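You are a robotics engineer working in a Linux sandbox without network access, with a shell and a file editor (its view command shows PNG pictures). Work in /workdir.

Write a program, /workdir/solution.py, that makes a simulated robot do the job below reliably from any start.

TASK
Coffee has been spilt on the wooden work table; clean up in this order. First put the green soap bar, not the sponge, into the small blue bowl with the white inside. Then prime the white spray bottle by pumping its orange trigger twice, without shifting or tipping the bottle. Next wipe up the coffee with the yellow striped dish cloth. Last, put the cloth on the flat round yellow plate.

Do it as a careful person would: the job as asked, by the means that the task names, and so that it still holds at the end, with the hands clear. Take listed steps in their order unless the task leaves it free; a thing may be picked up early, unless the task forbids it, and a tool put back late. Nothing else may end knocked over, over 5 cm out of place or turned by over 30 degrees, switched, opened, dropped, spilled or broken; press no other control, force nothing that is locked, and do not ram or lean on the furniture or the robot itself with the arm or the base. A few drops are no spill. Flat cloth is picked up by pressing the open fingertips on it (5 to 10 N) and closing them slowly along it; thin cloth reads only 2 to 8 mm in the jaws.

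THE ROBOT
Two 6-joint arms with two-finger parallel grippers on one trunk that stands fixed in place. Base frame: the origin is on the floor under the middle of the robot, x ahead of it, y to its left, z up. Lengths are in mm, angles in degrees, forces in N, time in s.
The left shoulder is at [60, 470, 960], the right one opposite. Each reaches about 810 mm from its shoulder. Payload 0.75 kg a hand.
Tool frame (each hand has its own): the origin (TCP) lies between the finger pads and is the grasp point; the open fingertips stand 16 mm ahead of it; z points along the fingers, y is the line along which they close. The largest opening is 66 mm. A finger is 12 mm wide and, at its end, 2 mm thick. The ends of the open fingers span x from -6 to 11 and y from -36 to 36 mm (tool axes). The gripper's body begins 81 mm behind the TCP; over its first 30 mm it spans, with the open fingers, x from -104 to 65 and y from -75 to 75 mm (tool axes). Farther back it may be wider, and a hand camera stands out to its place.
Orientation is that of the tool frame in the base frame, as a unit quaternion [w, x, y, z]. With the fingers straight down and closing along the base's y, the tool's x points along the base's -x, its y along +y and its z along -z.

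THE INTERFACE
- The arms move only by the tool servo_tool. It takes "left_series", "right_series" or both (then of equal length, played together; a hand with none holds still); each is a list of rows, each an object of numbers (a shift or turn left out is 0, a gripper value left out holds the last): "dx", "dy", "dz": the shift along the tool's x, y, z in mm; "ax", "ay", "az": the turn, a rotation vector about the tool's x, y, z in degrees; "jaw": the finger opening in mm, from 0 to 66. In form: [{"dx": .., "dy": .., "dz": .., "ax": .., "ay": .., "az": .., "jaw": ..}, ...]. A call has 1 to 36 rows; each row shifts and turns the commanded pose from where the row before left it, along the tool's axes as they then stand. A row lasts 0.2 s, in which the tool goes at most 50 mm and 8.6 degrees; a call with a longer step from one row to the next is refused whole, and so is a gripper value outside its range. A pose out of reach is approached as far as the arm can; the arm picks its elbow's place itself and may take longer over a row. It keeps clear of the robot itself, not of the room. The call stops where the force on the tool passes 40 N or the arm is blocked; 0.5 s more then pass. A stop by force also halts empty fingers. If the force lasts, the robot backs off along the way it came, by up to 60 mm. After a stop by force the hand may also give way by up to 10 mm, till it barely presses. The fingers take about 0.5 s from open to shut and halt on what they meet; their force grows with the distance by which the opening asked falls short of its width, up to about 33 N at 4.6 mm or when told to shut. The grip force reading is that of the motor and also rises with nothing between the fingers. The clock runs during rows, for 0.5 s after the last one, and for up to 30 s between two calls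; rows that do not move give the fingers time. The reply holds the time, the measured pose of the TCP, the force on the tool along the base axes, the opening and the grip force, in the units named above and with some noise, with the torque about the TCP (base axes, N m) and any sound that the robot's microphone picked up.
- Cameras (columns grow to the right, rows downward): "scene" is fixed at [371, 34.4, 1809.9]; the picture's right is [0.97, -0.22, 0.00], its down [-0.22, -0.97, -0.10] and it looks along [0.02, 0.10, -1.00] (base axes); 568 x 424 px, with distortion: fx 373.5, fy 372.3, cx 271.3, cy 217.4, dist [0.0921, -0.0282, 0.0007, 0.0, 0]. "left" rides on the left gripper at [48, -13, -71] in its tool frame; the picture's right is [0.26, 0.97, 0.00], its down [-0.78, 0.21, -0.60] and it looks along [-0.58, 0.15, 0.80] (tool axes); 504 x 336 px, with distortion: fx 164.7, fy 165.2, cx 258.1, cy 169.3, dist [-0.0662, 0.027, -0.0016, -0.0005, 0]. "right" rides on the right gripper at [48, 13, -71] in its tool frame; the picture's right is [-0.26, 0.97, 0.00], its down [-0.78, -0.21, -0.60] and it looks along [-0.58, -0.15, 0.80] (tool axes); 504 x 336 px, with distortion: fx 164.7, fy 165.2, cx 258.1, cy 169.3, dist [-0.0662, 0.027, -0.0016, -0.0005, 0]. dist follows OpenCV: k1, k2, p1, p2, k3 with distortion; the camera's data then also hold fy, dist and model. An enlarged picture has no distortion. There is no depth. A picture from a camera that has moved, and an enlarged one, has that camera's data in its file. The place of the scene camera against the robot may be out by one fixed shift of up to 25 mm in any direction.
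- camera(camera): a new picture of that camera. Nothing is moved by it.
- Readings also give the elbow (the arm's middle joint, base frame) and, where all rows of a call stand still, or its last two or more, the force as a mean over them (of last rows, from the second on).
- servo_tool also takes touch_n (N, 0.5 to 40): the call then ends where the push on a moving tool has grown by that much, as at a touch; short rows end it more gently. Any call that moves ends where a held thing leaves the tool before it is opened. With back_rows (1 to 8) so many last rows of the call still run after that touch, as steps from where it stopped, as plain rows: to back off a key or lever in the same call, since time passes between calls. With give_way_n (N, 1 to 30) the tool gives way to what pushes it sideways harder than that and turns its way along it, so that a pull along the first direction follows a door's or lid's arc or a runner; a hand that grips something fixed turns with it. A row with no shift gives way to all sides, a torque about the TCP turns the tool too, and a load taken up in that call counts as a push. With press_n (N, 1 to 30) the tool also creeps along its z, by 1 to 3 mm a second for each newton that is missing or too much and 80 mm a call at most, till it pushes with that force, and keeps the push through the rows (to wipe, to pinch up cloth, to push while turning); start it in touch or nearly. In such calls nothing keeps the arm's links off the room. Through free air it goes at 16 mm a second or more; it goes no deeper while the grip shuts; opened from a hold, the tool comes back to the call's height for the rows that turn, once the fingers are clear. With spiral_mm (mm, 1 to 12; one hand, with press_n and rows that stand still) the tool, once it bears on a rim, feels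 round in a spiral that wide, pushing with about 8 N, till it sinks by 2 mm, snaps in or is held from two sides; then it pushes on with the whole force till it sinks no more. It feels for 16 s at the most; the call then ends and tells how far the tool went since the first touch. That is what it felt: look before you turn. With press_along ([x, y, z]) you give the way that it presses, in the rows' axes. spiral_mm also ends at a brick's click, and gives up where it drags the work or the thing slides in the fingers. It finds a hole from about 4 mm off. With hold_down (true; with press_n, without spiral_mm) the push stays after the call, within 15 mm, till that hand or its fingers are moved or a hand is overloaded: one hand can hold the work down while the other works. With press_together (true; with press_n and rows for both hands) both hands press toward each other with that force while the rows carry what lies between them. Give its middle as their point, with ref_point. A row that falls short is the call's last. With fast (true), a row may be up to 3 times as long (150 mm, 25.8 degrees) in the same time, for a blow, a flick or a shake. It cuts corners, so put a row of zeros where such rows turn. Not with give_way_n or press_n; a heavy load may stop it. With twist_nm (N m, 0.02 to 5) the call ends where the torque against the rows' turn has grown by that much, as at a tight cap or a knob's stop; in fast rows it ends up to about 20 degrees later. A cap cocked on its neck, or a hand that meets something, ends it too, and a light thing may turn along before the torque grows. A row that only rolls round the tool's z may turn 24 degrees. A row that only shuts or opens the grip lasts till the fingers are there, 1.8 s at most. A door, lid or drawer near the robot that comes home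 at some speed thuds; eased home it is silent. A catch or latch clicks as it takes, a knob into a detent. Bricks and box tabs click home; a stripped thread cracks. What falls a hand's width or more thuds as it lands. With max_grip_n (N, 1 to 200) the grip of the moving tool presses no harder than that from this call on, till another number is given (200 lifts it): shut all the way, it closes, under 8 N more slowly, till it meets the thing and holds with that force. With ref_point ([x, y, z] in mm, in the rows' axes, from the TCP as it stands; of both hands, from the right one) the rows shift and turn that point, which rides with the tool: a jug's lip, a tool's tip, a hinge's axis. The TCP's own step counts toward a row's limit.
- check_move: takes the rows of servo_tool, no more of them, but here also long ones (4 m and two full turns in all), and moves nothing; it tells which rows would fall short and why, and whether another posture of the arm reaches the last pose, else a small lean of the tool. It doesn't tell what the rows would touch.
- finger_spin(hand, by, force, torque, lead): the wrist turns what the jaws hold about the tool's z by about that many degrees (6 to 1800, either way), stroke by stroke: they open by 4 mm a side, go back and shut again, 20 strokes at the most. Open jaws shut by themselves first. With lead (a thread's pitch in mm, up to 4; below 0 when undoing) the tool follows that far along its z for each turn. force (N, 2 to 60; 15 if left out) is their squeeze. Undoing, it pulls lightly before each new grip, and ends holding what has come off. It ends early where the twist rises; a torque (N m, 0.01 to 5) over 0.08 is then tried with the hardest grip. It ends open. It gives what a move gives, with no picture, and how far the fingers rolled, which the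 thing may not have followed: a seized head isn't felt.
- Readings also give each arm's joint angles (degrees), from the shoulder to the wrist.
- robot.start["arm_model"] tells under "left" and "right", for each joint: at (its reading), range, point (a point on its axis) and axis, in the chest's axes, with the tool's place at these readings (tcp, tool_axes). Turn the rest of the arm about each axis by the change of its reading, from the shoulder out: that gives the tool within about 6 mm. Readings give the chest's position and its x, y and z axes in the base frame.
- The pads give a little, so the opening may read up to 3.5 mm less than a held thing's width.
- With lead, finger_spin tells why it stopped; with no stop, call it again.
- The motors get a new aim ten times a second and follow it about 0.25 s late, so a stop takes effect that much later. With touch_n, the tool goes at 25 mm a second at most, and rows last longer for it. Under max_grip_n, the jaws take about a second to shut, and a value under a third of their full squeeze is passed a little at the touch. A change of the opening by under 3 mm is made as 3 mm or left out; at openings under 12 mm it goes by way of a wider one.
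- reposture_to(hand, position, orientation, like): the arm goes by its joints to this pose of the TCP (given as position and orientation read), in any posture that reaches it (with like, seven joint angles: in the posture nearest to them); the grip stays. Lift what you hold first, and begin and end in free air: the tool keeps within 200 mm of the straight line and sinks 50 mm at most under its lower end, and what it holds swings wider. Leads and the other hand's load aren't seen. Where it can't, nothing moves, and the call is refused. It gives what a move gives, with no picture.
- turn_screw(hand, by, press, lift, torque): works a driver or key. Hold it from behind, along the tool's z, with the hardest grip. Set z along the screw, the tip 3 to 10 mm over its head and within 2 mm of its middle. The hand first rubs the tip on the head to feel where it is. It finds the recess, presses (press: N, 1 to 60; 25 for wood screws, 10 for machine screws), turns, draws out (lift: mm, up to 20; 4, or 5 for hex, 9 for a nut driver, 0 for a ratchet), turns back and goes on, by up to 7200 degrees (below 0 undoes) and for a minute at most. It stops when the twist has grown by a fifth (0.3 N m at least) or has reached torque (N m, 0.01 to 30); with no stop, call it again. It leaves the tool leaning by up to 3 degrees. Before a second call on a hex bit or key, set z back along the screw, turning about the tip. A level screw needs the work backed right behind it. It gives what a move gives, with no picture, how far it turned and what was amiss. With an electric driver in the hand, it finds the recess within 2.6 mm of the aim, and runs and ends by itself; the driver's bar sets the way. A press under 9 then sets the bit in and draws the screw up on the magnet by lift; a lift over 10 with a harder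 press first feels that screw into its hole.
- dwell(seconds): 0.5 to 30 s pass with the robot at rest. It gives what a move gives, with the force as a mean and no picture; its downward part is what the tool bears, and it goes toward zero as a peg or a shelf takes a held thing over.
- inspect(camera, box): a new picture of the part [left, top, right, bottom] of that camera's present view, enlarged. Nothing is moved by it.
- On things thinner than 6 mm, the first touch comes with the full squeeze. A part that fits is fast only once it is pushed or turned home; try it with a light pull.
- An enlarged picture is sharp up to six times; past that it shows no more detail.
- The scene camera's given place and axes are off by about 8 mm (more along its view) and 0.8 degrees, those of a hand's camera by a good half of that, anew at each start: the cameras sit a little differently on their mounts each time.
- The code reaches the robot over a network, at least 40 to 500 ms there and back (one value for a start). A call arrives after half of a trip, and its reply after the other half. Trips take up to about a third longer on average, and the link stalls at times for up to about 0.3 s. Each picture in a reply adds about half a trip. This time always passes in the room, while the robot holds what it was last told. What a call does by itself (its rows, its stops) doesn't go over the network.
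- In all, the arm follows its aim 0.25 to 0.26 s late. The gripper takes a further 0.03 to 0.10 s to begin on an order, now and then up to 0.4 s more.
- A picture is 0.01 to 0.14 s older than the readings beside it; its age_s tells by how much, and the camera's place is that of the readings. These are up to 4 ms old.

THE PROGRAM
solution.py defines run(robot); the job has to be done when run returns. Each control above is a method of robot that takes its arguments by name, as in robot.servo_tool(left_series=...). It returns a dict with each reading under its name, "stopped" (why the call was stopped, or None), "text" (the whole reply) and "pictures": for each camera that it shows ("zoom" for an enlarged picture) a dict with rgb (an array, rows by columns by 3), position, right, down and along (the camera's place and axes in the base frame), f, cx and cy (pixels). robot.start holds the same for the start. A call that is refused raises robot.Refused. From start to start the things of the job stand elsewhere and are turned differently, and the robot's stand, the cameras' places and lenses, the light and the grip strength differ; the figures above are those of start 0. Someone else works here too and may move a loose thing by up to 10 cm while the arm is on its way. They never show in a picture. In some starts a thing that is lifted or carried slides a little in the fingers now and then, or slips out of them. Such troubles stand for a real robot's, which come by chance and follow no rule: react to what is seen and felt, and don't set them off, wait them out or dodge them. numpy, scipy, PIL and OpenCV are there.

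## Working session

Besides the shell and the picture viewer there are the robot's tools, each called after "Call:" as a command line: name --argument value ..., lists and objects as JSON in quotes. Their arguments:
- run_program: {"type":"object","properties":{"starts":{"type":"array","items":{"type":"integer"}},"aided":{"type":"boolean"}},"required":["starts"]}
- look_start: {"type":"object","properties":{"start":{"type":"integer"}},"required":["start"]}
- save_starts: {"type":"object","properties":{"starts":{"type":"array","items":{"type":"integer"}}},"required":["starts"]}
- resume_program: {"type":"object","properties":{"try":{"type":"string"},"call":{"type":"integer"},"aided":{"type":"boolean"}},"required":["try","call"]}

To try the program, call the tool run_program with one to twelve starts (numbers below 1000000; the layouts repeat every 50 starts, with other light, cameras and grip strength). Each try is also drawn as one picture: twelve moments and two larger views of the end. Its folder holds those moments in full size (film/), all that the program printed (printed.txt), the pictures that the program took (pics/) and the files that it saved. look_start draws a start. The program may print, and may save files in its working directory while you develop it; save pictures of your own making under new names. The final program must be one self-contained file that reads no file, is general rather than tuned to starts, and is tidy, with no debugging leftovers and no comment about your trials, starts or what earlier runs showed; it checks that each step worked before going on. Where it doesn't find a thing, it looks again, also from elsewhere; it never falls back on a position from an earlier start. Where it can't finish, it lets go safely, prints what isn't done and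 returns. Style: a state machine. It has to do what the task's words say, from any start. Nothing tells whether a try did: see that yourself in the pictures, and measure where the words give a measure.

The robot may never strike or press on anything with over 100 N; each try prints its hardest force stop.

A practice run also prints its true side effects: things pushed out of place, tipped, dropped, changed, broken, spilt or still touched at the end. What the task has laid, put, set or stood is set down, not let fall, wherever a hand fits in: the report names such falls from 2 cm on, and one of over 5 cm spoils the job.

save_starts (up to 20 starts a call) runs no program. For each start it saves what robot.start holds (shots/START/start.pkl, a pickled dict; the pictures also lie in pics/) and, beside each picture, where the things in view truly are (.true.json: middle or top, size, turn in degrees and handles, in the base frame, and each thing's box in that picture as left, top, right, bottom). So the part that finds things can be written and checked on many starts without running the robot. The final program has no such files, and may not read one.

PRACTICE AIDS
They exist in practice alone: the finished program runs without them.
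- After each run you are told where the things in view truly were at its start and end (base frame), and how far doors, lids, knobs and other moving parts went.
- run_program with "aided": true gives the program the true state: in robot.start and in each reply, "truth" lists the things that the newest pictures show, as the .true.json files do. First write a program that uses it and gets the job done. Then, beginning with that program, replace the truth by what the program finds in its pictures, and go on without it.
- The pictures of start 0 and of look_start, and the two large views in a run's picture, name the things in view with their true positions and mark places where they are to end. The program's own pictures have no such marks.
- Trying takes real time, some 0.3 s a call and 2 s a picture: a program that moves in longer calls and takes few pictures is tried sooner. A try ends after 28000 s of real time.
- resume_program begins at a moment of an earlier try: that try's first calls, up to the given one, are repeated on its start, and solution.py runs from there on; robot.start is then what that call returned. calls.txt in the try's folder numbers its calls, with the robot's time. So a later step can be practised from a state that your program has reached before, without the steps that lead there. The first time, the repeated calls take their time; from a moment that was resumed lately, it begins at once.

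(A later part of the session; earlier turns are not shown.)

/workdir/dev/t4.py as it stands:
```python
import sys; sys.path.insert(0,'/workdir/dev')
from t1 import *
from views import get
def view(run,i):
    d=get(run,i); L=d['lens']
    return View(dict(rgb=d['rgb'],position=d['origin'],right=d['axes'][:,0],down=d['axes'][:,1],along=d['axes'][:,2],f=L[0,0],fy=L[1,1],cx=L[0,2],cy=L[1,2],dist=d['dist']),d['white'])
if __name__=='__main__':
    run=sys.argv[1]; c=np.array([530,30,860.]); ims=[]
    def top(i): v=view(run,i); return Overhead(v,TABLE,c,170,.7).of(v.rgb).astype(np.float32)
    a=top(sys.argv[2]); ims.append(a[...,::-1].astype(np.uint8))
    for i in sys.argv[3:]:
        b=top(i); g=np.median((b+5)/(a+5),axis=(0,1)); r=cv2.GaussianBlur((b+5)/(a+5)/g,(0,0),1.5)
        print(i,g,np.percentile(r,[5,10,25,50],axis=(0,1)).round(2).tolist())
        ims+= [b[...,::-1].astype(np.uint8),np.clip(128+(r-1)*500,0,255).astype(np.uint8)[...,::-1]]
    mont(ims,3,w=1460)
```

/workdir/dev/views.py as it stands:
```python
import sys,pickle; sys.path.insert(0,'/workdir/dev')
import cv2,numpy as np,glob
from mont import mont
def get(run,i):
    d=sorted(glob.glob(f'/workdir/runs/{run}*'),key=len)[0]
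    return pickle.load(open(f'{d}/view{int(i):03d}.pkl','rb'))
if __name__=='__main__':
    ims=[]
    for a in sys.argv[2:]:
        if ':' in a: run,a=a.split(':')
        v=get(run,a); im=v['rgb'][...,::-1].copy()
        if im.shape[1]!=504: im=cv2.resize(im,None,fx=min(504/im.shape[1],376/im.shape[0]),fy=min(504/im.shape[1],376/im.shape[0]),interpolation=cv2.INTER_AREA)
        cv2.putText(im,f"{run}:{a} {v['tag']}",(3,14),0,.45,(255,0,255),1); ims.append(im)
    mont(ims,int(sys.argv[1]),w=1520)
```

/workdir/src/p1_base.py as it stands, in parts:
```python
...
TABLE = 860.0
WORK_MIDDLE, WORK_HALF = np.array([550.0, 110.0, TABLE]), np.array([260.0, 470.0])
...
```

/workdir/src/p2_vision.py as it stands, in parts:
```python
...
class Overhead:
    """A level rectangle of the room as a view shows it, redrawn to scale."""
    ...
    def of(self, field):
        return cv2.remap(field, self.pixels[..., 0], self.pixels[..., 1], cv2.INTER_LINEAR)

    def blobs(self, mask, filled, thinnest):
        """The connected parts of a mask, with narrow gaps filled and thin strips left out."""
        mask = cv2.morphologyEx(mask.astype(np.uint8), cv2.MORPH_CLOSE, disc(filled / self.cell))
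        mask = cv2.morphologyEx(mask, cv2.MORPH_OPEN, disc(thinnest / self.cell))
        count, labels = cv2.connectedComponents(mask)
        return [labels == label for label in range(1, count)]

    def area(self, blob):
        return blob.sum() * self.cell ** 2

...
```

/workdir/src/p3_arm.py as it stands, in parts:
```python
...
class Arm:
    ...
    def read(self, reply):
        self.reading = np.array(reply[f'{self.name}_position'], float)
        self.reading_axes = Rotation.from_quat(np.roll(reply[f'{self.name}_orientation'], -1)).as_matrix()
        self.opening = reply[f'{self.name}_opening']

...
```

View /workdir/dev/v.png

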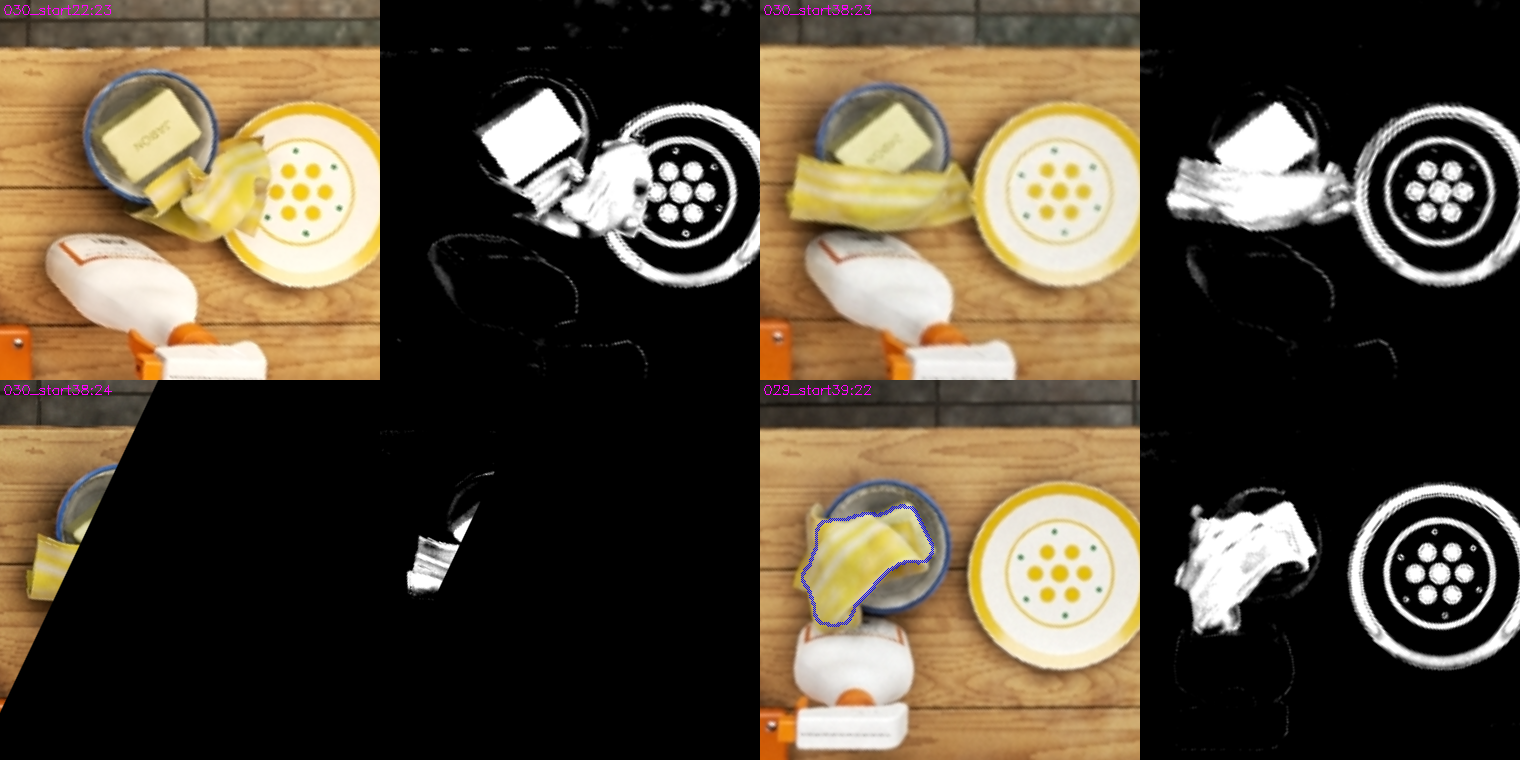

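```bash
cd /workdir && cat > dev/t29.py <<'E'
import sys,re,glob; sys.path.insert(0,'/workdir/dev')
from t4 import *
def stats(v):
    top = Overhead(v, TABLE + 8, WORK_MIDDLE, WORK_HALF, 2.0)
    yellow = top.of(v.colours['yellow']) > 0.5
    smooth = cv2.GaussianBlur(top.of(v.colours['cloth']), (0, 0), 2.5)
    return sorted([(int(top.area(b)),round(top.area(b&yellow)/top.area(b),2)) for b in top.blobs(smooth > 0.48, 5, 30) if top.area(b)>2500])[::-1]
A=[];B=[]
for d in sorted(glob.glob('/workdir/runs/02[3789]*')+glob.glob('/workdir/runs/03*')):
    run=d.split('/')[-1]; L=open(d+'/log.txt').read().split('\n')
    if not any('put_cloth/lay_down' in l for l in L): continue
    ids=[int(re.search(r'scene v(\d+)',l).group(1)) for l in L if ' scene v' in l]
    s=stats(view(run,ids[-1])); A.append(s[0]+(run[-9:],)); B+=s[1:]; s=stats(view(run,0)); A.append(s[0]+('first'+run[-3:],)); B+=s[1:]
print('area',sorted(A)[:6]); print('share',sorted(A,key=lambda a:a[1])[:8]); print('others',sorted(B)[-8:],sorted(B,key=lambda a:a[1])[-8:])
for a in '030_start22:23 030_start38:23 029_start39:22 030_start22:26 030_start22:30 030_start38:26 030_start38:27'.split(): print(a,stats(view(*a.split(':'))))
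E
python3 dev/t29.py
```

```text
area [(6468, np.float64(0.4), '27_start3'), (7664, np.float64(0.43), '9_start35'), (8088, np.float64(0.4), '7_start21'), (8684, np.float64(0.48), '3_start32'), (8960, np.float64(0.41), '8_start72'), (9380, np.float64(0.42), '0_start38')]
share [(24344, np.float64(0.34), 'firstt19'), (10480, np.float64(0.35), '8_start76'), (10856, np.float64(0.37), '8_start81'), (11252, np.float64(0.38), '27_start8'), (11172, np.float64(0.38), '0_start34'), (12296, np.float64(0.39), '7_start19'), (24132, np.float64(0.39), 'firstt77'), (8088, np.float64(0.4), '7_start21')]
others [(6732, np.float64(0.0)), (6744, np.float64(0.0)), (6760, np.float64(0.0)), (6800, np.float64(0.0)), (6948, np.float64(0.0)), (7140, np.float64(0.01)), (7176, np.float64(0.0)), (7392, np.float64(0.0))] [(5516, np.float64(0.0)), (6644, np.float64(0.0)), (5448, np.float64(0.0)), (6208, np.float64(0.0)), (5176, np.float64(0.01)), (6100, np.float64(0.01)), (7140, np.float64(0.01)), (5808, np.float64(0.06))]
030_start22:23 [(13260, np.float64(0.22))]
030_start38:23 [(13136, np.float64(0.27))]
029_start39:22 [(9412, np.float64(0.41))]
030_start22:26 [(9464, np.float64(0.01)), (5428, np.float64(0.94))]
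030_start22:30 [(10536, np.float64(0.05)), (5340, np.float64(0.51)), (3032, np.float64(0.95))]
030_start38:26 []
030_start38:27 [(13156, np.float64(0.06))]
```

```bash
cd /workdir && cat build.sh && wc -l src/*.py && cat src/p1_base.py src/p2_vision.py
```

```text
#!/bin/bash
cd /workdir
cat src/p1_base.py src/p2_vision.py src/p3_arm.py src/p4_job.py > solution.py
[ "$1" = final ] || cat dev/tail.py >> solution.py
python3 -m py_compile solution.py && wc -l solution.py
  120 src/p1_base.py
  341 src/p2_vision.py
  117 src/p3_arm.py
  448 src/p4_job.py
 1026 total
"""Cleans up spilt coffee: soap into the bowl, prime the spray bottle, wipe, cloth onto the plate.

The scene camera's picture of the table is the map in which everything is placed. The hand
cameras find their own place in that map from the wood grain, which corrects the arms' readings.
Lengths are in mm, angles in degrees, forces in N.
"""
import contextlib
import copy
import itertools
from collections import Counter, namedtuple

import cv2
import numpy as np
from scipy.ndimage import map_coordinates
from scipy.optimize import least_squares
from scipy.spatial.transform import Rotation

UP = np.array([0.0, 0.0, 1.0])

# The table, the part of it that is searched, and the things on it.
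TABLE = 860.0
WORK_MIDDLE, WORK_HALF = np.array([550.0, 110.0, TABLE]), np.array([260.0, 470.0])
PLATE_RADIUS, PLATE_RIM, PLATE_FLOOR = 90.0, TABLE + 19, TABLE + 8
BOWL_RADIUS, BOWL_RIM, BOWL_SEAT = 61.0, TABLE + 61, TABLE + 37
SOAP_HEIGHT = 32.0
BOTTLE_RADIUS, BOTTLE_TOP, COLLAR = 36.0, TABLE + 272, TABLE + 209

# The robot.
SHOULDERS = {'left': np.array([60.0, 470.0, 960.0]), 'right': np.array([60.0, -470.0, 960.0])}
WRIST_REACH = 575.0
WRIST_TO_TCP, TCP_TO_TIP = 199.7, 16.4
OPEN = 66.0

MOST_TRIES = 8  # of any one step


class Trouble(Exception):
    """A step did not go as planned."""


# ---------------------------------------------------------------- geometry

def unit(vector):
    return np.asarray(vector, float) / np.linalg.norm(vector)


def bearing(degrees):
    return np.array([np.cos(np.radians(degrees)), np.sin(np.radians(degrees)), 0.0])


def azimuth(vector):
    return np.degrees(np.arctan2(vector[1], vector[0]))


def wrap(degrees, period=360):
    return (degrees + period / 2) % period - period / 2


def spun(degrees):
    return Rotation.from_rotvec(np.radians(degrees)).as_matrix()


def spin_of(axes):
    return np.degrees(Rotation.from_matrix(axes).as_rotvec())


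def level(point, z):
    return np.array([point[0], point[1], z])


def apart(a, b):
    """Horizontal distance."""
    return np.linalg.norm(np.asarray(a)[..., :2] - np.asarray(b)[..., :2], axis=-1)


def gap(points, middle, radius, top):
    """How far the nearest of the points stays from an upright cylinder."""
    return np.maximum(apart(points, middle) - radius, points[:, 2] - top).min()


def stance(heading, tilt):
    """Tool axes with level fingertips and the fingers swung from straight down toward a heading."""
    along = bearing(heading) * np.sin(np.radians(tilt)) - UP * np.cos(np.radians(tilt))
    across = bearing(heading + 90)
    return np.column_stack([np.cross(across, along), across, along])


def pose_of(tip, heading, tilt):
    """The place and axes of the tool for a stance with the fingertips at a point."""
    axes = stance(heading, tilt)
    return tip - TCP_TO_TIP * axes[:, 2], axes


def lattice(*axes):
    return np.stack(np.meshgrid(*axes, indexing='ij'), -1).reshape(-1, len(axes))


def ring(radius, z=0.0, count=36, squash=1.0):
    angles = np.linspace(0, 2 * np.pi, count, endpoint=False)
    return np.c_[radius * np.cos(angles), squash * radius * np.sin(angles), np.full(count, z)]


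def rectangle(back, front, half_width, heights):
    """Points along the sides of a rectangle at each height, leaving out the corners."""
    return np.r_[lattice(np.linspace(back + 6, front - 6, 14), [-half_width, half_width], heights),
                 lattice([back, front], np.linspace(-0.6, 0.6, 7) * half_width, heights)]


def ramp(value, zero, one):
    return np.clip((value - zero) / (one - zero), 0, 1).astype(np.float32)


def disc(diameter):
    return cv2.getStructuringElement(cv2.MORPH_ELLIPSE, (int(diameter) | 1,) * 2)


def sample(field, pixels, outside='constant'):
    return map_coordinates(field, [pixels[..., 1], pixels[..., 0]], order=1, mode=outside)


# ---------------------------------------------------------------- pictures

class View:
    """A picture, the place of its camera, and how well each pixel matches the things' colours."""

    def __init__(self, picture, white=None):
        self.rgb = picture['rgb']
        self.origin = np.array(picture['position'], float)
        self.axes = np.column_stack([picture['right'], picture['down'], picture['along']]).astype(float)
        self.lens = np.array([[picture['f'], 0, picture['cx']],
                              [0, picture.get('fy', picture['f']), picture['cy']], [0, 0, 1.0]])
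        self.distortion = np.array(picture.get('dist', np.zeros(5)), float)
        self.white = self.find_white() if white is None else white
        self.colours = self.classify()

    def find_white(self):
        """The colour of the white things on the table; they hold the most blue."""
        pixels = Overhead(self, TABLE, WORK_MIDDLE, WORK_HALF, 4.0).of(self.rgb).reshape(-1, 3)
        pixels = pixels[pixels.max(1) > 60]
        if len(pixels) < 200:
            pixels = self.rgb.reshape(-1, 3)
        return np.median(pixels[pixels[:, 2] >= np.percentile(pixels[:, 2], 98)], axis=0)

    def classify(self):
        red, green, blue = np.moveaxis((self.rgb + 8.0) / (self.white + 8.0), -1, 0)
        redder, yellower = np.log(red / green), np.log(green / blue)
        warmth, fading = redder + yellower, 1.2 - np.minimum(green, 1)  # bright colours lose their tint
        bright, pale = ramp(np.minimum(red, green), 0.38, 0.52), ramp(redder, 0.16, 0.07) * ramp(green, 0.48, 0.62)
        yellow = bright * ramp(yellower - 2.5 * redder, 0.2, 0.5) * ramp(redder, 0.45, 0.35)
        return {
            'white': pale * ramp(yellower, 0.2, 0.08) * ramp(warmth, -0.35, -0.15),
            'soap': bright * ramp(redder, 0.2, 0.14) * ramp(redder / fading, 0.38, 0.27)
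            * ramp(yellower / fading, 0.38, 0.56) * ramp(yellower / fading, 2.1, 1.6),
            'yellow': yellow,
            'cloth': np.maximum(yellow, bright * pale * ramp(yellower, 0.08, 0.18)),
            'blue': ramp(blue, 0.25, 0.4) * ramp(warmth, 0.02, -0.33),
            'orange': ramp(red, 0.4, 0.6) * ramp(redder, 0.25, 0.45) * ramp(warmth, 1.05, 1.65),
            'coffee': ramp(red, 0.72, 0.58) * ramp(warmth, 0.8, 1.1),
            'wood': ramp(red, 0.5, 0.65) * ramp(redder, 0.08, 0.16) * ramp(warmth, 1.6, 1.3),
        }

    def placed(self, origin, axes):
        other = copy.copy(self)
        other.origin, other.axes = origin, axes
        return other

    def nudged(self, change):
        return self.placed(self.origin + change[:3], spun(change[3:]) @ self.axes)

    def project(self, points):
        local = (np.asarray(points, float) - self.origin) @ self.axes
        depth = np.maximum(local[..., 2], 1e-3)
        x, y = np.clip(local[..., 0] / depth, -9, 9), np.clip(local[..., 1] / depth, -9, 9)
        k1, k2, p1, p2, k3 = self.distortion
        r2 = np.minimum(x * x + y * y, 4.0)
        gain = 1 + r2 * (k1 + r2 * (k2 + r2 * k3))
        u = x * gain + 2 * p1 * x * y + p2 * (r2 + 2 * x * x)
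        v = y * gain + 2 * p2 * x * y + p1 * (r2 + 2 * y * y)
        return np.stack([u, v], -1) * self.lens.diagonal()[:2] + self.lens[:2, 2]

    def rays(self, pixels):
        flat = cv2.undistortPoints(pixels.reshape(-1, 1, 2).astype(float), self.lens, self.distortion)[:, 0]
        rays = np.c_[flat, np.ones(len(flat))] @ self.axes.T
        return rays / np.linalg.norm(rays, axis=1, keepdims=True)

    def on_table(self, pixels):
        rays = self.rays(pixels)
        return self.origin + rays * ((TABLE - self.origin[2]) / rays[:, 2])[:, None]


class Overhead:
    """A level rectangle of the room as a view shows it, redrawn to scale."""

    def __init__(self, view, z, middle, half, cell=1.0):
        half = np.broadcast_to(half, 2)
        self.corner, self.z, self.cell = middle[:2] - half, z, cell
        rows, columns = (2 * half / cell).astype(int)
        self.points = self.place(np.stack(np.meshgrid(np.arange(columns), np.arange(rows)), -1))
        self.pixels = view.project(self.points).astype(np.float32)

    def place(self, cells):
        xy = self.corner + np.asarray(cells, float)[..., ::-1] * self.cell
        return np.concatenate([xy, np.full(xy.shape[:-1] + (1,), self.z)], -1)

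    def of(self, field):
        return cv2.remap(field, self.pixels[..., 0], self.pixels[..., 1], cv2.INTER_LINEAR)

    def blobs(self, mask, filled, thinnest):
        """The connected parts of a mask, with narrow gaps filled and thin strips left out."""
        mask = cv2.morphologyEx(mask.astype(np.uint8), cv2.MORPH_CLOSE, disc(filled / self.cell))
        mask = cv2.morphologyEx(mask, cv2.MORPH_OPEN, disc(thinnest / self.cell))
        count, labels = cv2.connectedComponents(mask)
        return [labels == label for label in range(1, count)]

    def area(self, blob):
        return blob.sum() * self.cell ** 2

    def around(self, blob, width):
        return (cv2.dilate(blob.astype(np.uint8), disc(2 * width / self.cell)) > 0) & ~blob


class TableMap:
    """The wood grain as the scene camera sees it, to find where a hand camera truly is."""

    def __init__(self, view):
        self.sift = cv2.SIFT_create(contrastThreshold=0.02)
        self.points, self.marks = self.features(view, WORK_MIDDLE, WORK_HALF + 60)

    def features(self, view, middle, half):
        top = Overhead(view, TABLE, middle, half)
        grey = cv2.cvtColor(top.of(view.rgb), cv2.COLOR_RGB2GRAY).astype(np.float32)
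        lit = cv2.erode((grey > 35).astype(np.uint8), disc(5))
        tone = np.log(grey + 10) * lit
        mean = cv2.GaussianBlur(tone, (0, 0), 10) / (cv2.GaussianBlur(lit * 1.0, (0, 0), 10) + 1e-3)
        grain = np.clip(128 + (tone - mean) * lit * 500, 0, 255).astype(np.uint8)
        keys, marks = self.sift.detectAndCompute(grain, lit)
        return top.place(np.reshape([key.pt for key in keys], (-1, 2))), marks

    def locate(self, view):
        """The view with its camera at its true place, or None."""
        change = np.zeros(6)
        for gate in (80, 12):
            guess = view.nudged(change)
            points, marks = self.features(guess, view.origin + 150 * view.axes[:, 2], 300)
            if len(points) < 30:
                return None
            near = np.array([apart(self.points, point) < gate for point in points], np.uint8)
            matches = [pair[0] for pair in cv2.BFMatcher().knnMatch(marks, self.marks, 2, near)
                       if len(pair) == 1 or len(pair) == 2 and pair[0].distance < 0.85 * pair[1].distance]
            if len(matches) < 30:
                return None
            seen, known = points[[m.queryIdx for m in matches]], self.points[[m.trainIdx for m in matches]]
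            good = cv2.findHomography(seen[:, :2], known[:, :2], cv2.RANSAC, 2.0, maxIters=5000)[1].ravel() > 0
            if good.sum() < 25:
                return None
            pixels, known = guess.project(seen[good]), known[good]
            change = least_squares(lambda x: (view.nudged(x).on_table(pixels) - known)[:, :2].ravel(),
                                   change, loss='cauchy', f_scale=0.7).x
        plausible = np.linalg.norm(change[:3]) < 70 and np.linalg.norm(change[3:]) < 12
        return view.nudged(change) if plausible else None


def fit_mount(view):
    """Where a hand camera sits on its gripper, from the outline of the dark, open fingers.

    The view is given and returned in tool axes, with the share of the outline that fits.
    """
    corners = np.array([[14.8, 44.8, -10], [9.6, 33, 16.4], [-0.75, 33, 16.4], [-21.5, 38.3, -45]])
    edges = [(a * [1, side, 1], b * [1, side, 1], share, side) for side in (1, -1)
             for a, b, count in zip(corners, corners[1:], (10, 8, 16)) for share in np.linspace(0.12, 0.88, count)]
    starts, ends, shares, sides = map(np.array, zip(*edges))
    points = starts + (ends - starts) * shares[:, None]

    def outward(guess):
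        run = guess.project(points + 0.01 * (ends - starts)) - guess.project(points)
        return np.c_[-run[:, 1], run[:, 0]] * (sides / np.linalg.norm(run, axis=1))[:, None]

    def miss(change):
        return ((view.nudged(change).project(points) - edge) * normals).sum(1)

    light = view.rgb.max(2).astype(np.float32)
    shifts = lattice(*[np.arange(-15, 15.1, 1.5)] * 3)
    field = cv2.GaussianBlur(np.clip(light, 40, 110), (0, 0), 1.5)
    pixels, normals = view.project(points - shifts[:, None]), outward(view)
    contrast = sample(field, pixels + 3 * normals, 'nearest') - sample(field, pixels - 3 * normals, 'nearest')
    change = np.r_[shifts[contrast.mean(1).argmax()], 0, 0, 0]
    field = cv2.GaussianBlur(light, (0, 0), 0.7)
    for reach in (5, 3, 2.5):
        pixels, normals = view.nudged(change).project(points), outward(view.nudged(change))
        steps = np.arange(-reach, reach + 0.01, 0.25)
        profile = sample(field, pixels[:, None] + normals[:, None] * steps[:, None], 'nearest')
        slope = np.gradient(cv2.GaussianBlur(profile, (7, 1), 1.5), axis=1)
        edge = pixels + normals * steps[slope.argmax(1)][:, None]
        weight = np.clip(slope.max(1) / 5, 0, 1) * (profile[:, 0] < 90)
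        change = least_squares(lambda x: np.r_[miss(x) * weight / 0.4, x[:3] / 5, x[3:] / 0.3],
                               change, loss='soft_l1').x
    return view.nudged(change), np.mean((np.abs(miss(change)) < 1) & (weight > 0.3))


# ---------------------------------------------------------------- finding the things

Thing = namedtuple('Thing', 'place yaw')
Patch = namedtuple('Patch', 'place points depths')


class Shape:
    """A rigid thing as groups of points, each with a colour that counts for it or against it."""

    def __init__(self, *groups):
        self.groups = groups

    def fit(self, view, guess, *stages):
        """Searches grids of (x, y, z, yaw), each given by its reaches and steps; returns the best and its score."""
        best = np.r_[guess.place, guess.yaw]
        for reaches, steps in stages:
            reaches, steps = np.broadcast_arrays(reaches, steps)
            poses = best + lattice(*[np.arange(-(r // s), r // s + 1) * s for r, s in zip(reaches, steps)])
            blur = max(0.5, 0.5 * steps[1] * view.lens[0, 0] / np.linalg.norm(best[:3] - view.origin))
            fields = {colour: cv2.GaussianBlur(view.colours[colour], (0, 0), blur) for colour, _, _ in self.groups}
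            scores = np.concatenate([self.score(view, fields, poses[i:i + 1000]) for i in range(0, len(poses), 1000)])
            best = poses[scores.argmax()]
        return Thing(best[:3], best[3]), scores.max()

    def score(self, view, fields, poses):
        turns = spun(poses[:, 3:] * UP).transpose(0, 2, 1)
        return sum(weight * sample(fields[colour], view.project(points @ turns + poses[:, None, :3])).mean(1)
                   for colour, weight, points in self.groups)


def head_shape(side):
    """The orange collar, trigger and nozzle, looked at along +y or -y: x toward the nozzle, origin under the collar."""
    outlines = [(0, [(16.4, 3), (16.4, 18)]), (0, [(-16.4, 18), (-16.4, 3)]),
                (-6, [(38.3, -7), (44.7, -7), (46.4, 14), (39.5, 36)]), (3, [(31, 33), (38.5, 13), (37.5, -5)]),
                (-7, [(48, 44), (58.5, 44), (58.5, 58), (48, 58)])]
    edge = [(16.4 * bearing(angle), -UP) for angle in range(-140, -39, 10)]
    for depth, corners in outlines:
        for a, b in itertools.pairwise(np.insert(np.array(corners, float), 1, depth, axis=1)):
            shares = np.arange(1, np.linalg.norm(b - a), 2.0)
            edge += [(a + share * unit(b - a), np.cross([0, 1, 0], unit(b - a))) for share in shares]
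    points, normals = (np.array(part) * [1, side, 1] for part in zip(*edge))
    return Shape(('orange', 1, points - 1.5 * normals), ('orange', -1, points + 1.5 * normals))


PLATE = Shape(('yellow', 0.6, np.r_[ring(79.5, -2), ring(85.5, -0.5)]), ('white', 0.4, ring(66, -6)),
              ('yellow', -0.3, np.r_[ring(73, -4), ring(92)]), ('white', -0.4, ring(98)))
BOWL = Shape(('blue', 0.7, ring(59.4, count=60)), ('blue', -0.4, np.r_[ring(52), ring(67)]),
             ('white', 0.3, ring(51)), ('white', -0.3, ring(68)))
BOTTLE = Shape(('white', 0.4, np.r_[ring(45, 60, 8, 0.5), ring(46, 110, 12, 0.5), ring(22, 155, 6, 0.6)]),
               ('white', 0.3, lattice([-26, -10, 10, 28, 43], [-9, 9], [250, 266])),
               ('orange', 0.3, lattice([51, 56], [-3, 3], [258, 264])),
               ('white', -0.4, np.r_[ring(70, 0, 16, 0.65), lattice([-52, 56], [-10, 10], [264])]))
CROWN = Shape(('white', 1, rectangle(-18, 41, 10, [269])), ('white', -1, rectangle(-22, 47, 15, [269])))
SOAP = Shape(*[('soap', -0.5 * np.sign(out), rectangle(-39.5 - out, 39.5 + out, 27.3 + out, [-2, -28]))
               for out in (-4, -1.3, 1.3, 4)])


def find_round(shape, z, view, last=None, half=None):
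    """Searches the table, or only so far round the last place; there a partly hidden thing counts too."""
    near, half = (last.place, (half, half)) if half else (WORK_MIDDLE, WORK_HALF)
    thing, score = shape.fit(view, Thing(level(near, z), 0), ((*half, 0, 0), 5), ((6, 6, 0, 0), 1))
    if last and (score < 0.3 or apart(thing.place, last.place) > 25):
        unmoved, score_there = shape.fit(view, last, ((10, 10, 0, 0), 1))
        if score_there + 0.15 > max(score, 0.3):
            return unmoved
    return thing if score > 0.3 else None


def find_plate(view, last=None, half=None):
    return find_round(PLATE, PLATE_RIM, view, last, half)


def find_bowl(view, last=None, half=None):
    return find_round(BOWL, BOWL_RIM, view, last, half)


def find_bottle(view):
    stages = ((*WORK_HALF, 0, 0), 10), ((12, 12, 0, 12), (3, 3, 1, 6))
    thing, score = max((BOTTLE.fit(view, Thing(WORK_MIDDLE, yaw), *stages) for yaw in range(10, 360, 20)),
                       key=lambda fit: fit[1])
    if score < 0.65:
        return None
    return CROWN.fit(view, thing, ((10, 10, 0, 28), (2, 2, 1, 4)), ((2, 2, 0, 4), (0.5, 0.5, 1, 1)))[0]


def find_head(view, guess, side, tolerance):
    """The underside of the bottle's collar, seen from one side."""
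    head, score = head_shape(side).fit(view, guess, ((36, 36, 24, 0), 3), ((5, 5, 4, 0), 1), ((2, 2, 2, 0), 0.5))
    if score < 0.47 or np.linalg.norm(head.place - guess.place) > tolerance:
        raise Trouble('the head of the bottle is not where it was')
    return head


def find_soap(view, z, last=None, half=None):
    """The middle of the soap's top, taken to lie at the height z, and the heading of its long side."""
    top = Overhead(view, z, *((last.place, half) if half else (WORK_MIDDLE, WORK_HALF)))
    yellow = top.of(view.colours['yellow'])
    guesses = [Thing(level(last.place, z), last.yaw)] if half else []
    for blob in top.blobs(top.of(view.colours['soap']) > 0.5, 1, 21):
        middle, (length, width), angle = cv2.minAreaRect(top.points[blob][:, :2].astype(np.float32))
        if length < width:
            length, width, angle = width, length, angle + 90
        if 45 < length < 125 and 26 < width < 85 and yellow[blob].std() < 0.22:
            guesses.append(Thing(level(middle, z), angle))
    soap, score = max((SOAP.fit(view, guess, ((14, 14, 0, 8), (2, 2, 1, 4)), ((2, 2, 0, 3), (0.5, 0.5, 1, 1)))
                       for guess in guesses), key=lambda fit: fit[1], default=(None, 0))
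    return soap if score > 0.15 else None


def as_patch(top, blob):
    depths = cv2.distanceTransform(blob.astype(np.uint8), cv2.DIST_L2, 3) * top.cell
    return Patch(top.points[blob].mean(0), top.points[blob], depths[blob])


def find_cloth(view):
    """The points that the cloth covers, each with its distance from the cloth's edge."""
    top = Overhead(view, TABLE + 8, WORK_MIDDLE, WORK_HALF, 2.0)
    yellow = top.of(view.colours['yellow']) > 0.5
    smooth = cv2.GaussianBlur(top.of(view.colours['cloth']), (0, 0), 2.5)  # bridges the dark folds
    blobs = [blob for blob in top.blobs(smooth > 0.48, 5, 30)
             if top.area(blob) > 2500 and top.area(blob & yellow) > 0.3 * top.area(blob)]
    return as_patch(top, max(blobs, key=top.area)) if blobs else None


def find_spill(view):
    """The thickest dark brown blot that has wood all round it."""
    top = Overhead(view, TABLE, WORK_MIDDLE, WORK_HALF, 2.0)
    wood = top.of(view.colours['wood'])
    blots = [(as_patch(top, blob), wood[top.around(blob, 20)].mean())
             for blob in top.blobs(top.of(view.colours['coffee']) > 0.5, 5, 9)
             if 1200 < top.area(blob) < 25000 and blob[1:-1, 1:-1].sum() == blob.sum()]
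    blots = [(patch.depths.max() * share, patch) for patch, share in blots if share > 0.6]
    return max(blots, key=lambda blot: blot[0])[1] if blots else None


def find_remains(view, spill):
    """The points of the spill that are still clearly darker than the wood round them."""
    top = Overhead(view, TABLE, spill.place, 90)
    green = top.of(view.rgb[..., 1])
    dark = cv2.morphologyEx((green < 0.7 * np.percentile(green, 60)).astype(np.uint8), cv2.MORPH_OPEN, disc(5))
    return spill.points[sample(dark, (spill.points[:, :2] - top.corner)[:, ::-1]) > 0]


def find_peak(view, near):
    """The top of the hanging cloth, taken to be as far from the camera as the expected point."""
    mask = view.colours['cloth'] > 0.5
    labels = cv2.connectedComponents(cv2.morphologyEx(mask.astype(np.uint8), cv2.MORPH_OPEN, disc(3)))[1]
    if labels.any():
        rays, labels = view.rays(np.argwhere(labels)[:, ::-1]), labels[labels > 0]
        close = np.linalg.norm(np.cross(rays, near - view.origin), axis=1) < 55
        if close.sum() > 100:
            rays = rays[close & (labels == np.bincount(labels[close]).argmax())]
            sight = unit(rays[np.argsort(rays[:, 2])[-8:]].mean(0))
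            return view.origin + sight * (sight @ (near - view.origin))
    raise Trouble('the top of the cloth is not to be seen')


def cloth_has_moved(before, now, cloth):
    """Whether two views of one camera show much wood turned to cloth."""
    top = Overhead(now, TABLE, cloth.place, 220, 2.0)
    covered = top.of(before.colours['wood'] * now.colours['yellow']) > 0.4
    return sum(map(top.area, top.blobs(covered, 15, 11))) > 1200
```

```bash
cd /workdir && cat src/p3_arm.py; cat dev/t29.py dev/t28.py dev/t21.py
```

```text
# ---------------------------------------------------------------- the arms

def row(shift=(0, 0, 0), turn=(0, 0, 0), **jaw):
    return dict(zip(('dx', 'dy', 'dz', 'ax', 'ay', 'az'), map(float, (*shift, *turn))), **jaw)


def box(x, y, z):
    return lattice(*[np.linspace(low, high, int((high - low) / 25) + 2) for low, high in (x, y, z)])


# Points that fill the open hand, in tool axes: fingers, rail, camera, housing, wrist.
HAND = np.r_[box((-6, 11), (-36, 36), (0, 16)), box((-25, 25), (-55, 55), (-81, -35)),
             box((-30, 35), (-75, 75), (-111, -81)), box((30, 65), (-30, 30), (-111, -70)),
             box((-104, -30), (-28, 28), (-150, -81)), box((-40, 40), (-40, 40), (-240, -111))]


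class Arm:
    """One arm, worked in the map's frame: its readings are corrected by what its camera sees."""

    def __init__(self, robot, name):
        self.robot, self.name, self.shoulder = robot, name, SHOULDERS[name]
        self.shift, self.twist = np.zeros(3), np.eye(3)
        self.read(robot.start)
        self.aim, self.aim_axes = self.reading, self.reading_axes
        camera = View(robot.start['pictures'][name])
        self.mount = self.axes.T @ (camera.origin - self.place), self.axes.T @ camera.axes
        self.mount_fit = 0.6
        self.rest = None  # where what the hand holds can be set down

    @property
    def place(self):
        return self.reading + self.shift

    @property
    def axes(self):
        return self.reading_axes @ self.twist

    def read(self, reply):
        self.reading = np.array(reply[f'{self.name}_position'], float)
        self.reading_axes = Rotation.from_quat(np.roll(reply[f'{self.name}_orientation'], -1)).as_matrix()
        self.opening = reply[f'{self.name}_opening']

    def heading_to(self, place):
        return azimuth(place - self.shoulder)

    def spare_reach(self, place, axes):
        wrist = place - self.shift - WRIST_TO_TCP * axes[:, 2]
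        return WRIST_REACH - np.linalg.norm(wrist - self.shoulder)

    def view(self):
        view = View(self.robot.camera(camera=self.name)['pictures'][self.name])
        if self.mount_fit < 0.9 and self.opening > OPEN - 1.5:
            fitted, share = fit_mount(view.placed(*self.mount))
            if share > self.mount_fit:
                self.mount, self.mount_fit = (fitted.origin, fitted.axes), share
        return view.placed(self.place + self.axes @ self.mount[0], self.axes @ self.mount[1])

    def look(self, table):
        """A view from the hand's camera; where the map shows its true place, the correction is renewed."""
        view = self.view()
        located = table.locate(view)
        if located:
            axes = located.axes @ self.mount[1].T
            self.shift = located.origin - axes @ self.mount[0] - self.reading
            self.twist = self.reading_axes.T @ axes
        return located or view

    def play(self, rows, **options):
        """Runs rows and keeps track of the commanded pose, which a stop or the end of the reach sets anew."""
        for first in range(0, len(rows), 36):
            series = rows[first:first + 36]
            reply = self.robot.servo_tool(**{f'{self.name}_series': series}, **options)
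            self.read(reply)
            for step in series:
                self.aim = self.aim + self.aim_axes @ [step['dx'], step['dy'], step['dz']]
                self.aim_axes = self.aim_axes @ spun([step['ax'], step['ay'], step['az']])
            far_off = np.linalg.norm(self.reading - self.aim) > 45
            if reply['stopped'] or far_off or 'out of reach' in reply['text']:
                self.aim, self.aim_axes = self.reading, self.reading_axes
            if reply['stopped'] or far_off:
                raise Trouble(reply['stopped'] or f'the {self.name} hand fell short of its goal')
        return reply

    def command(self, aim, aim_axes, step):
        shift, turn = aim - self.aim, spin_of(self.aim_axes.T @ aim_axes)
        count = int(max(np.linalg.norm(shift) / step, np.linalg.norm(turn) / min(7, step / 2.5))) + 1
        self.play([row((self.aim_axes @ spun(turn * i / count)).T @ shift / count, turn / count)
                   for i in range(count)] + [row()])

    def move(self, place, axes, step=30):
        """Commands a pose, along a straight line; friction leaves the hand some millimetres off it."""
        self.command(place - self.shift, axes @ self.twist.T, step)

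    def move_by(self, shift, step=15):
        self.command(self.aim + shift, self.aim_axes, step)

    def trim(self, place, axes):
        """Adds what is still missing to the command; exact while the hand keeps going one way."""
        self.command(self.aim + place - self.place, axes @ self.axes.T @ self.aim_axes, 20)

    def touch_down(self, press, lowest):
        """Lowers the hand until its command lies so much farther below it than in free air."""
        free = max(10, self.reading[2] - self.aim[2])
        while self.place[2] > lowest:
            height = self.reading[2]
            self.move_by(-3 * UP)
            lag = self.reading[2] - self.aim[2]
            if height - self.reading[2] > 2:
                free = lag
            if lag - free > press:
                return
        raise Trouble('nothing was felt under the hand')

    def set_jaw(self, *openings):
        self.play([row(jaw=float(opening)) for opening in openings] + [row()] * 3)

import sys,re,glob; sys.path.insert(0,'/workdir/dev')
from t4 import *
def stats(v):
    top = Overhead(v, TABLE + 8, WORK_MIDDLE, WORK_HALF, 2.0)
    yellow = top.of(v.colours['yellow']) > 0.5
    smooth = cv2.GaussianBlur(top.of(v.colours['cloth']), (0, 0), 2.5)
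    return sorted([(int(top.area(b)),round(top.area(b&yellow)/top.area(b),2)) for b in top.blobs(smooth > 0.48, 5, 30) if top.area(b)>2500])[::-1]
A=[];B=[]
for d in sorted(glob.glob('/workdir/runs/02[3789]*')+glob.glob('/workdir/runs/03*')):
    run=d.split('/')[-1]; L=open(d+'/log.txt').read().split('\n')
    if not any('put_cloth/lay_down' in l for l in L): continue
    ids=[int(re.search(r'scene v(\d+)',l).group(1)) for l in L if ' scene v' in l]
    s=stats(view(run,ids[-1])); A.append(s[0]+(run[-9:],)); B+=s[1:]; s=stats(view(run,0)); A.append(s[0]+('first'+run[-3:],)); B+=s[1:]
print('area',sorted(A)[:6]); print('share',sorted(A,key=lambda a:a[1])[:8]); print('others',sorted(B)[-8:],sorted(B,key=lambda a:a[1])[-8:])
for a in '030_start22:23 030_start38:23 029_start39:22 030_start22:26 030_start22:30 030_start38:26 030_start38:27'.split(): print(a,stats(view(*a.split(':'))))
import sys; sys.path.insert(0,'/workdir/dev')
from t4 import *
ims=[]
for a in sys.argv[1:]:
    run,i=a.split(':'); v=view(run,i); p=find_plate(view(run,0)); c=find_cloth(v)
    top=Overhead(v,868,p.place-[0,110,0],190,1.); im=top.of(v.rgb)[...,::-1].copy(); m=top.of(v.colours['cloth'])
    if c:
        for q in c.points[c.depths<3]: cv2.circle(im,tuple((q[:2]-top.corner)[::-1].astype(int).tolist()),1,(255,0,0))
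    cv2.putText(im,a,(3,14),0,.45,(255,0,255),1); ims+=[im,cv2.cvtColor((m*255).astype(np.uint8),cv2.COLOR_GRAY2BGR)]
    print(a,v.white,c and (c.place,len(c.points)))
mont(ims,4,w=1520)
import sys,re,glob; sys.path.insert(0,'/workdir/dev')
from t4 import *
ims=[]
for d in sorted(sum([glob.glob(f'/workdir/runs/{p}*') for p in sys.argv[1:]],[])):
    run=d.split('/')[-1]; L=open(d+'/log.txt').read().split('\n')
    if not any('put_cloth/lay_down' in l for l in L): continue
    i=[int(re.search(r'scene v(\d+)',l).group(1)) for l in L if ' scene v' in l][-1]
    v=view(run,i); p=find_plate(view(run,0)); c=find_cloth(v)
    top=Overhead(v,868,p.place,130,1.); im=top.of(v.rgb)[...,::-1].copy(); m=top.of(v.colours['cloth'])
    if c:
        for q in c.points[c.depths<3]: cv2.circle(im,tuple((q[:2]-top.corner)[::-1].astype(int).tolist()),1,(255,0,0))
    cv2.putText(im,run,(3,14),0,.45,(255,0,255),1); ims+=[im,cv2.cvtColor((m*255).astype(np.uint8),cv2.COLOR_GRAY2BGR)]
mont(ims,8,w=1600)
```

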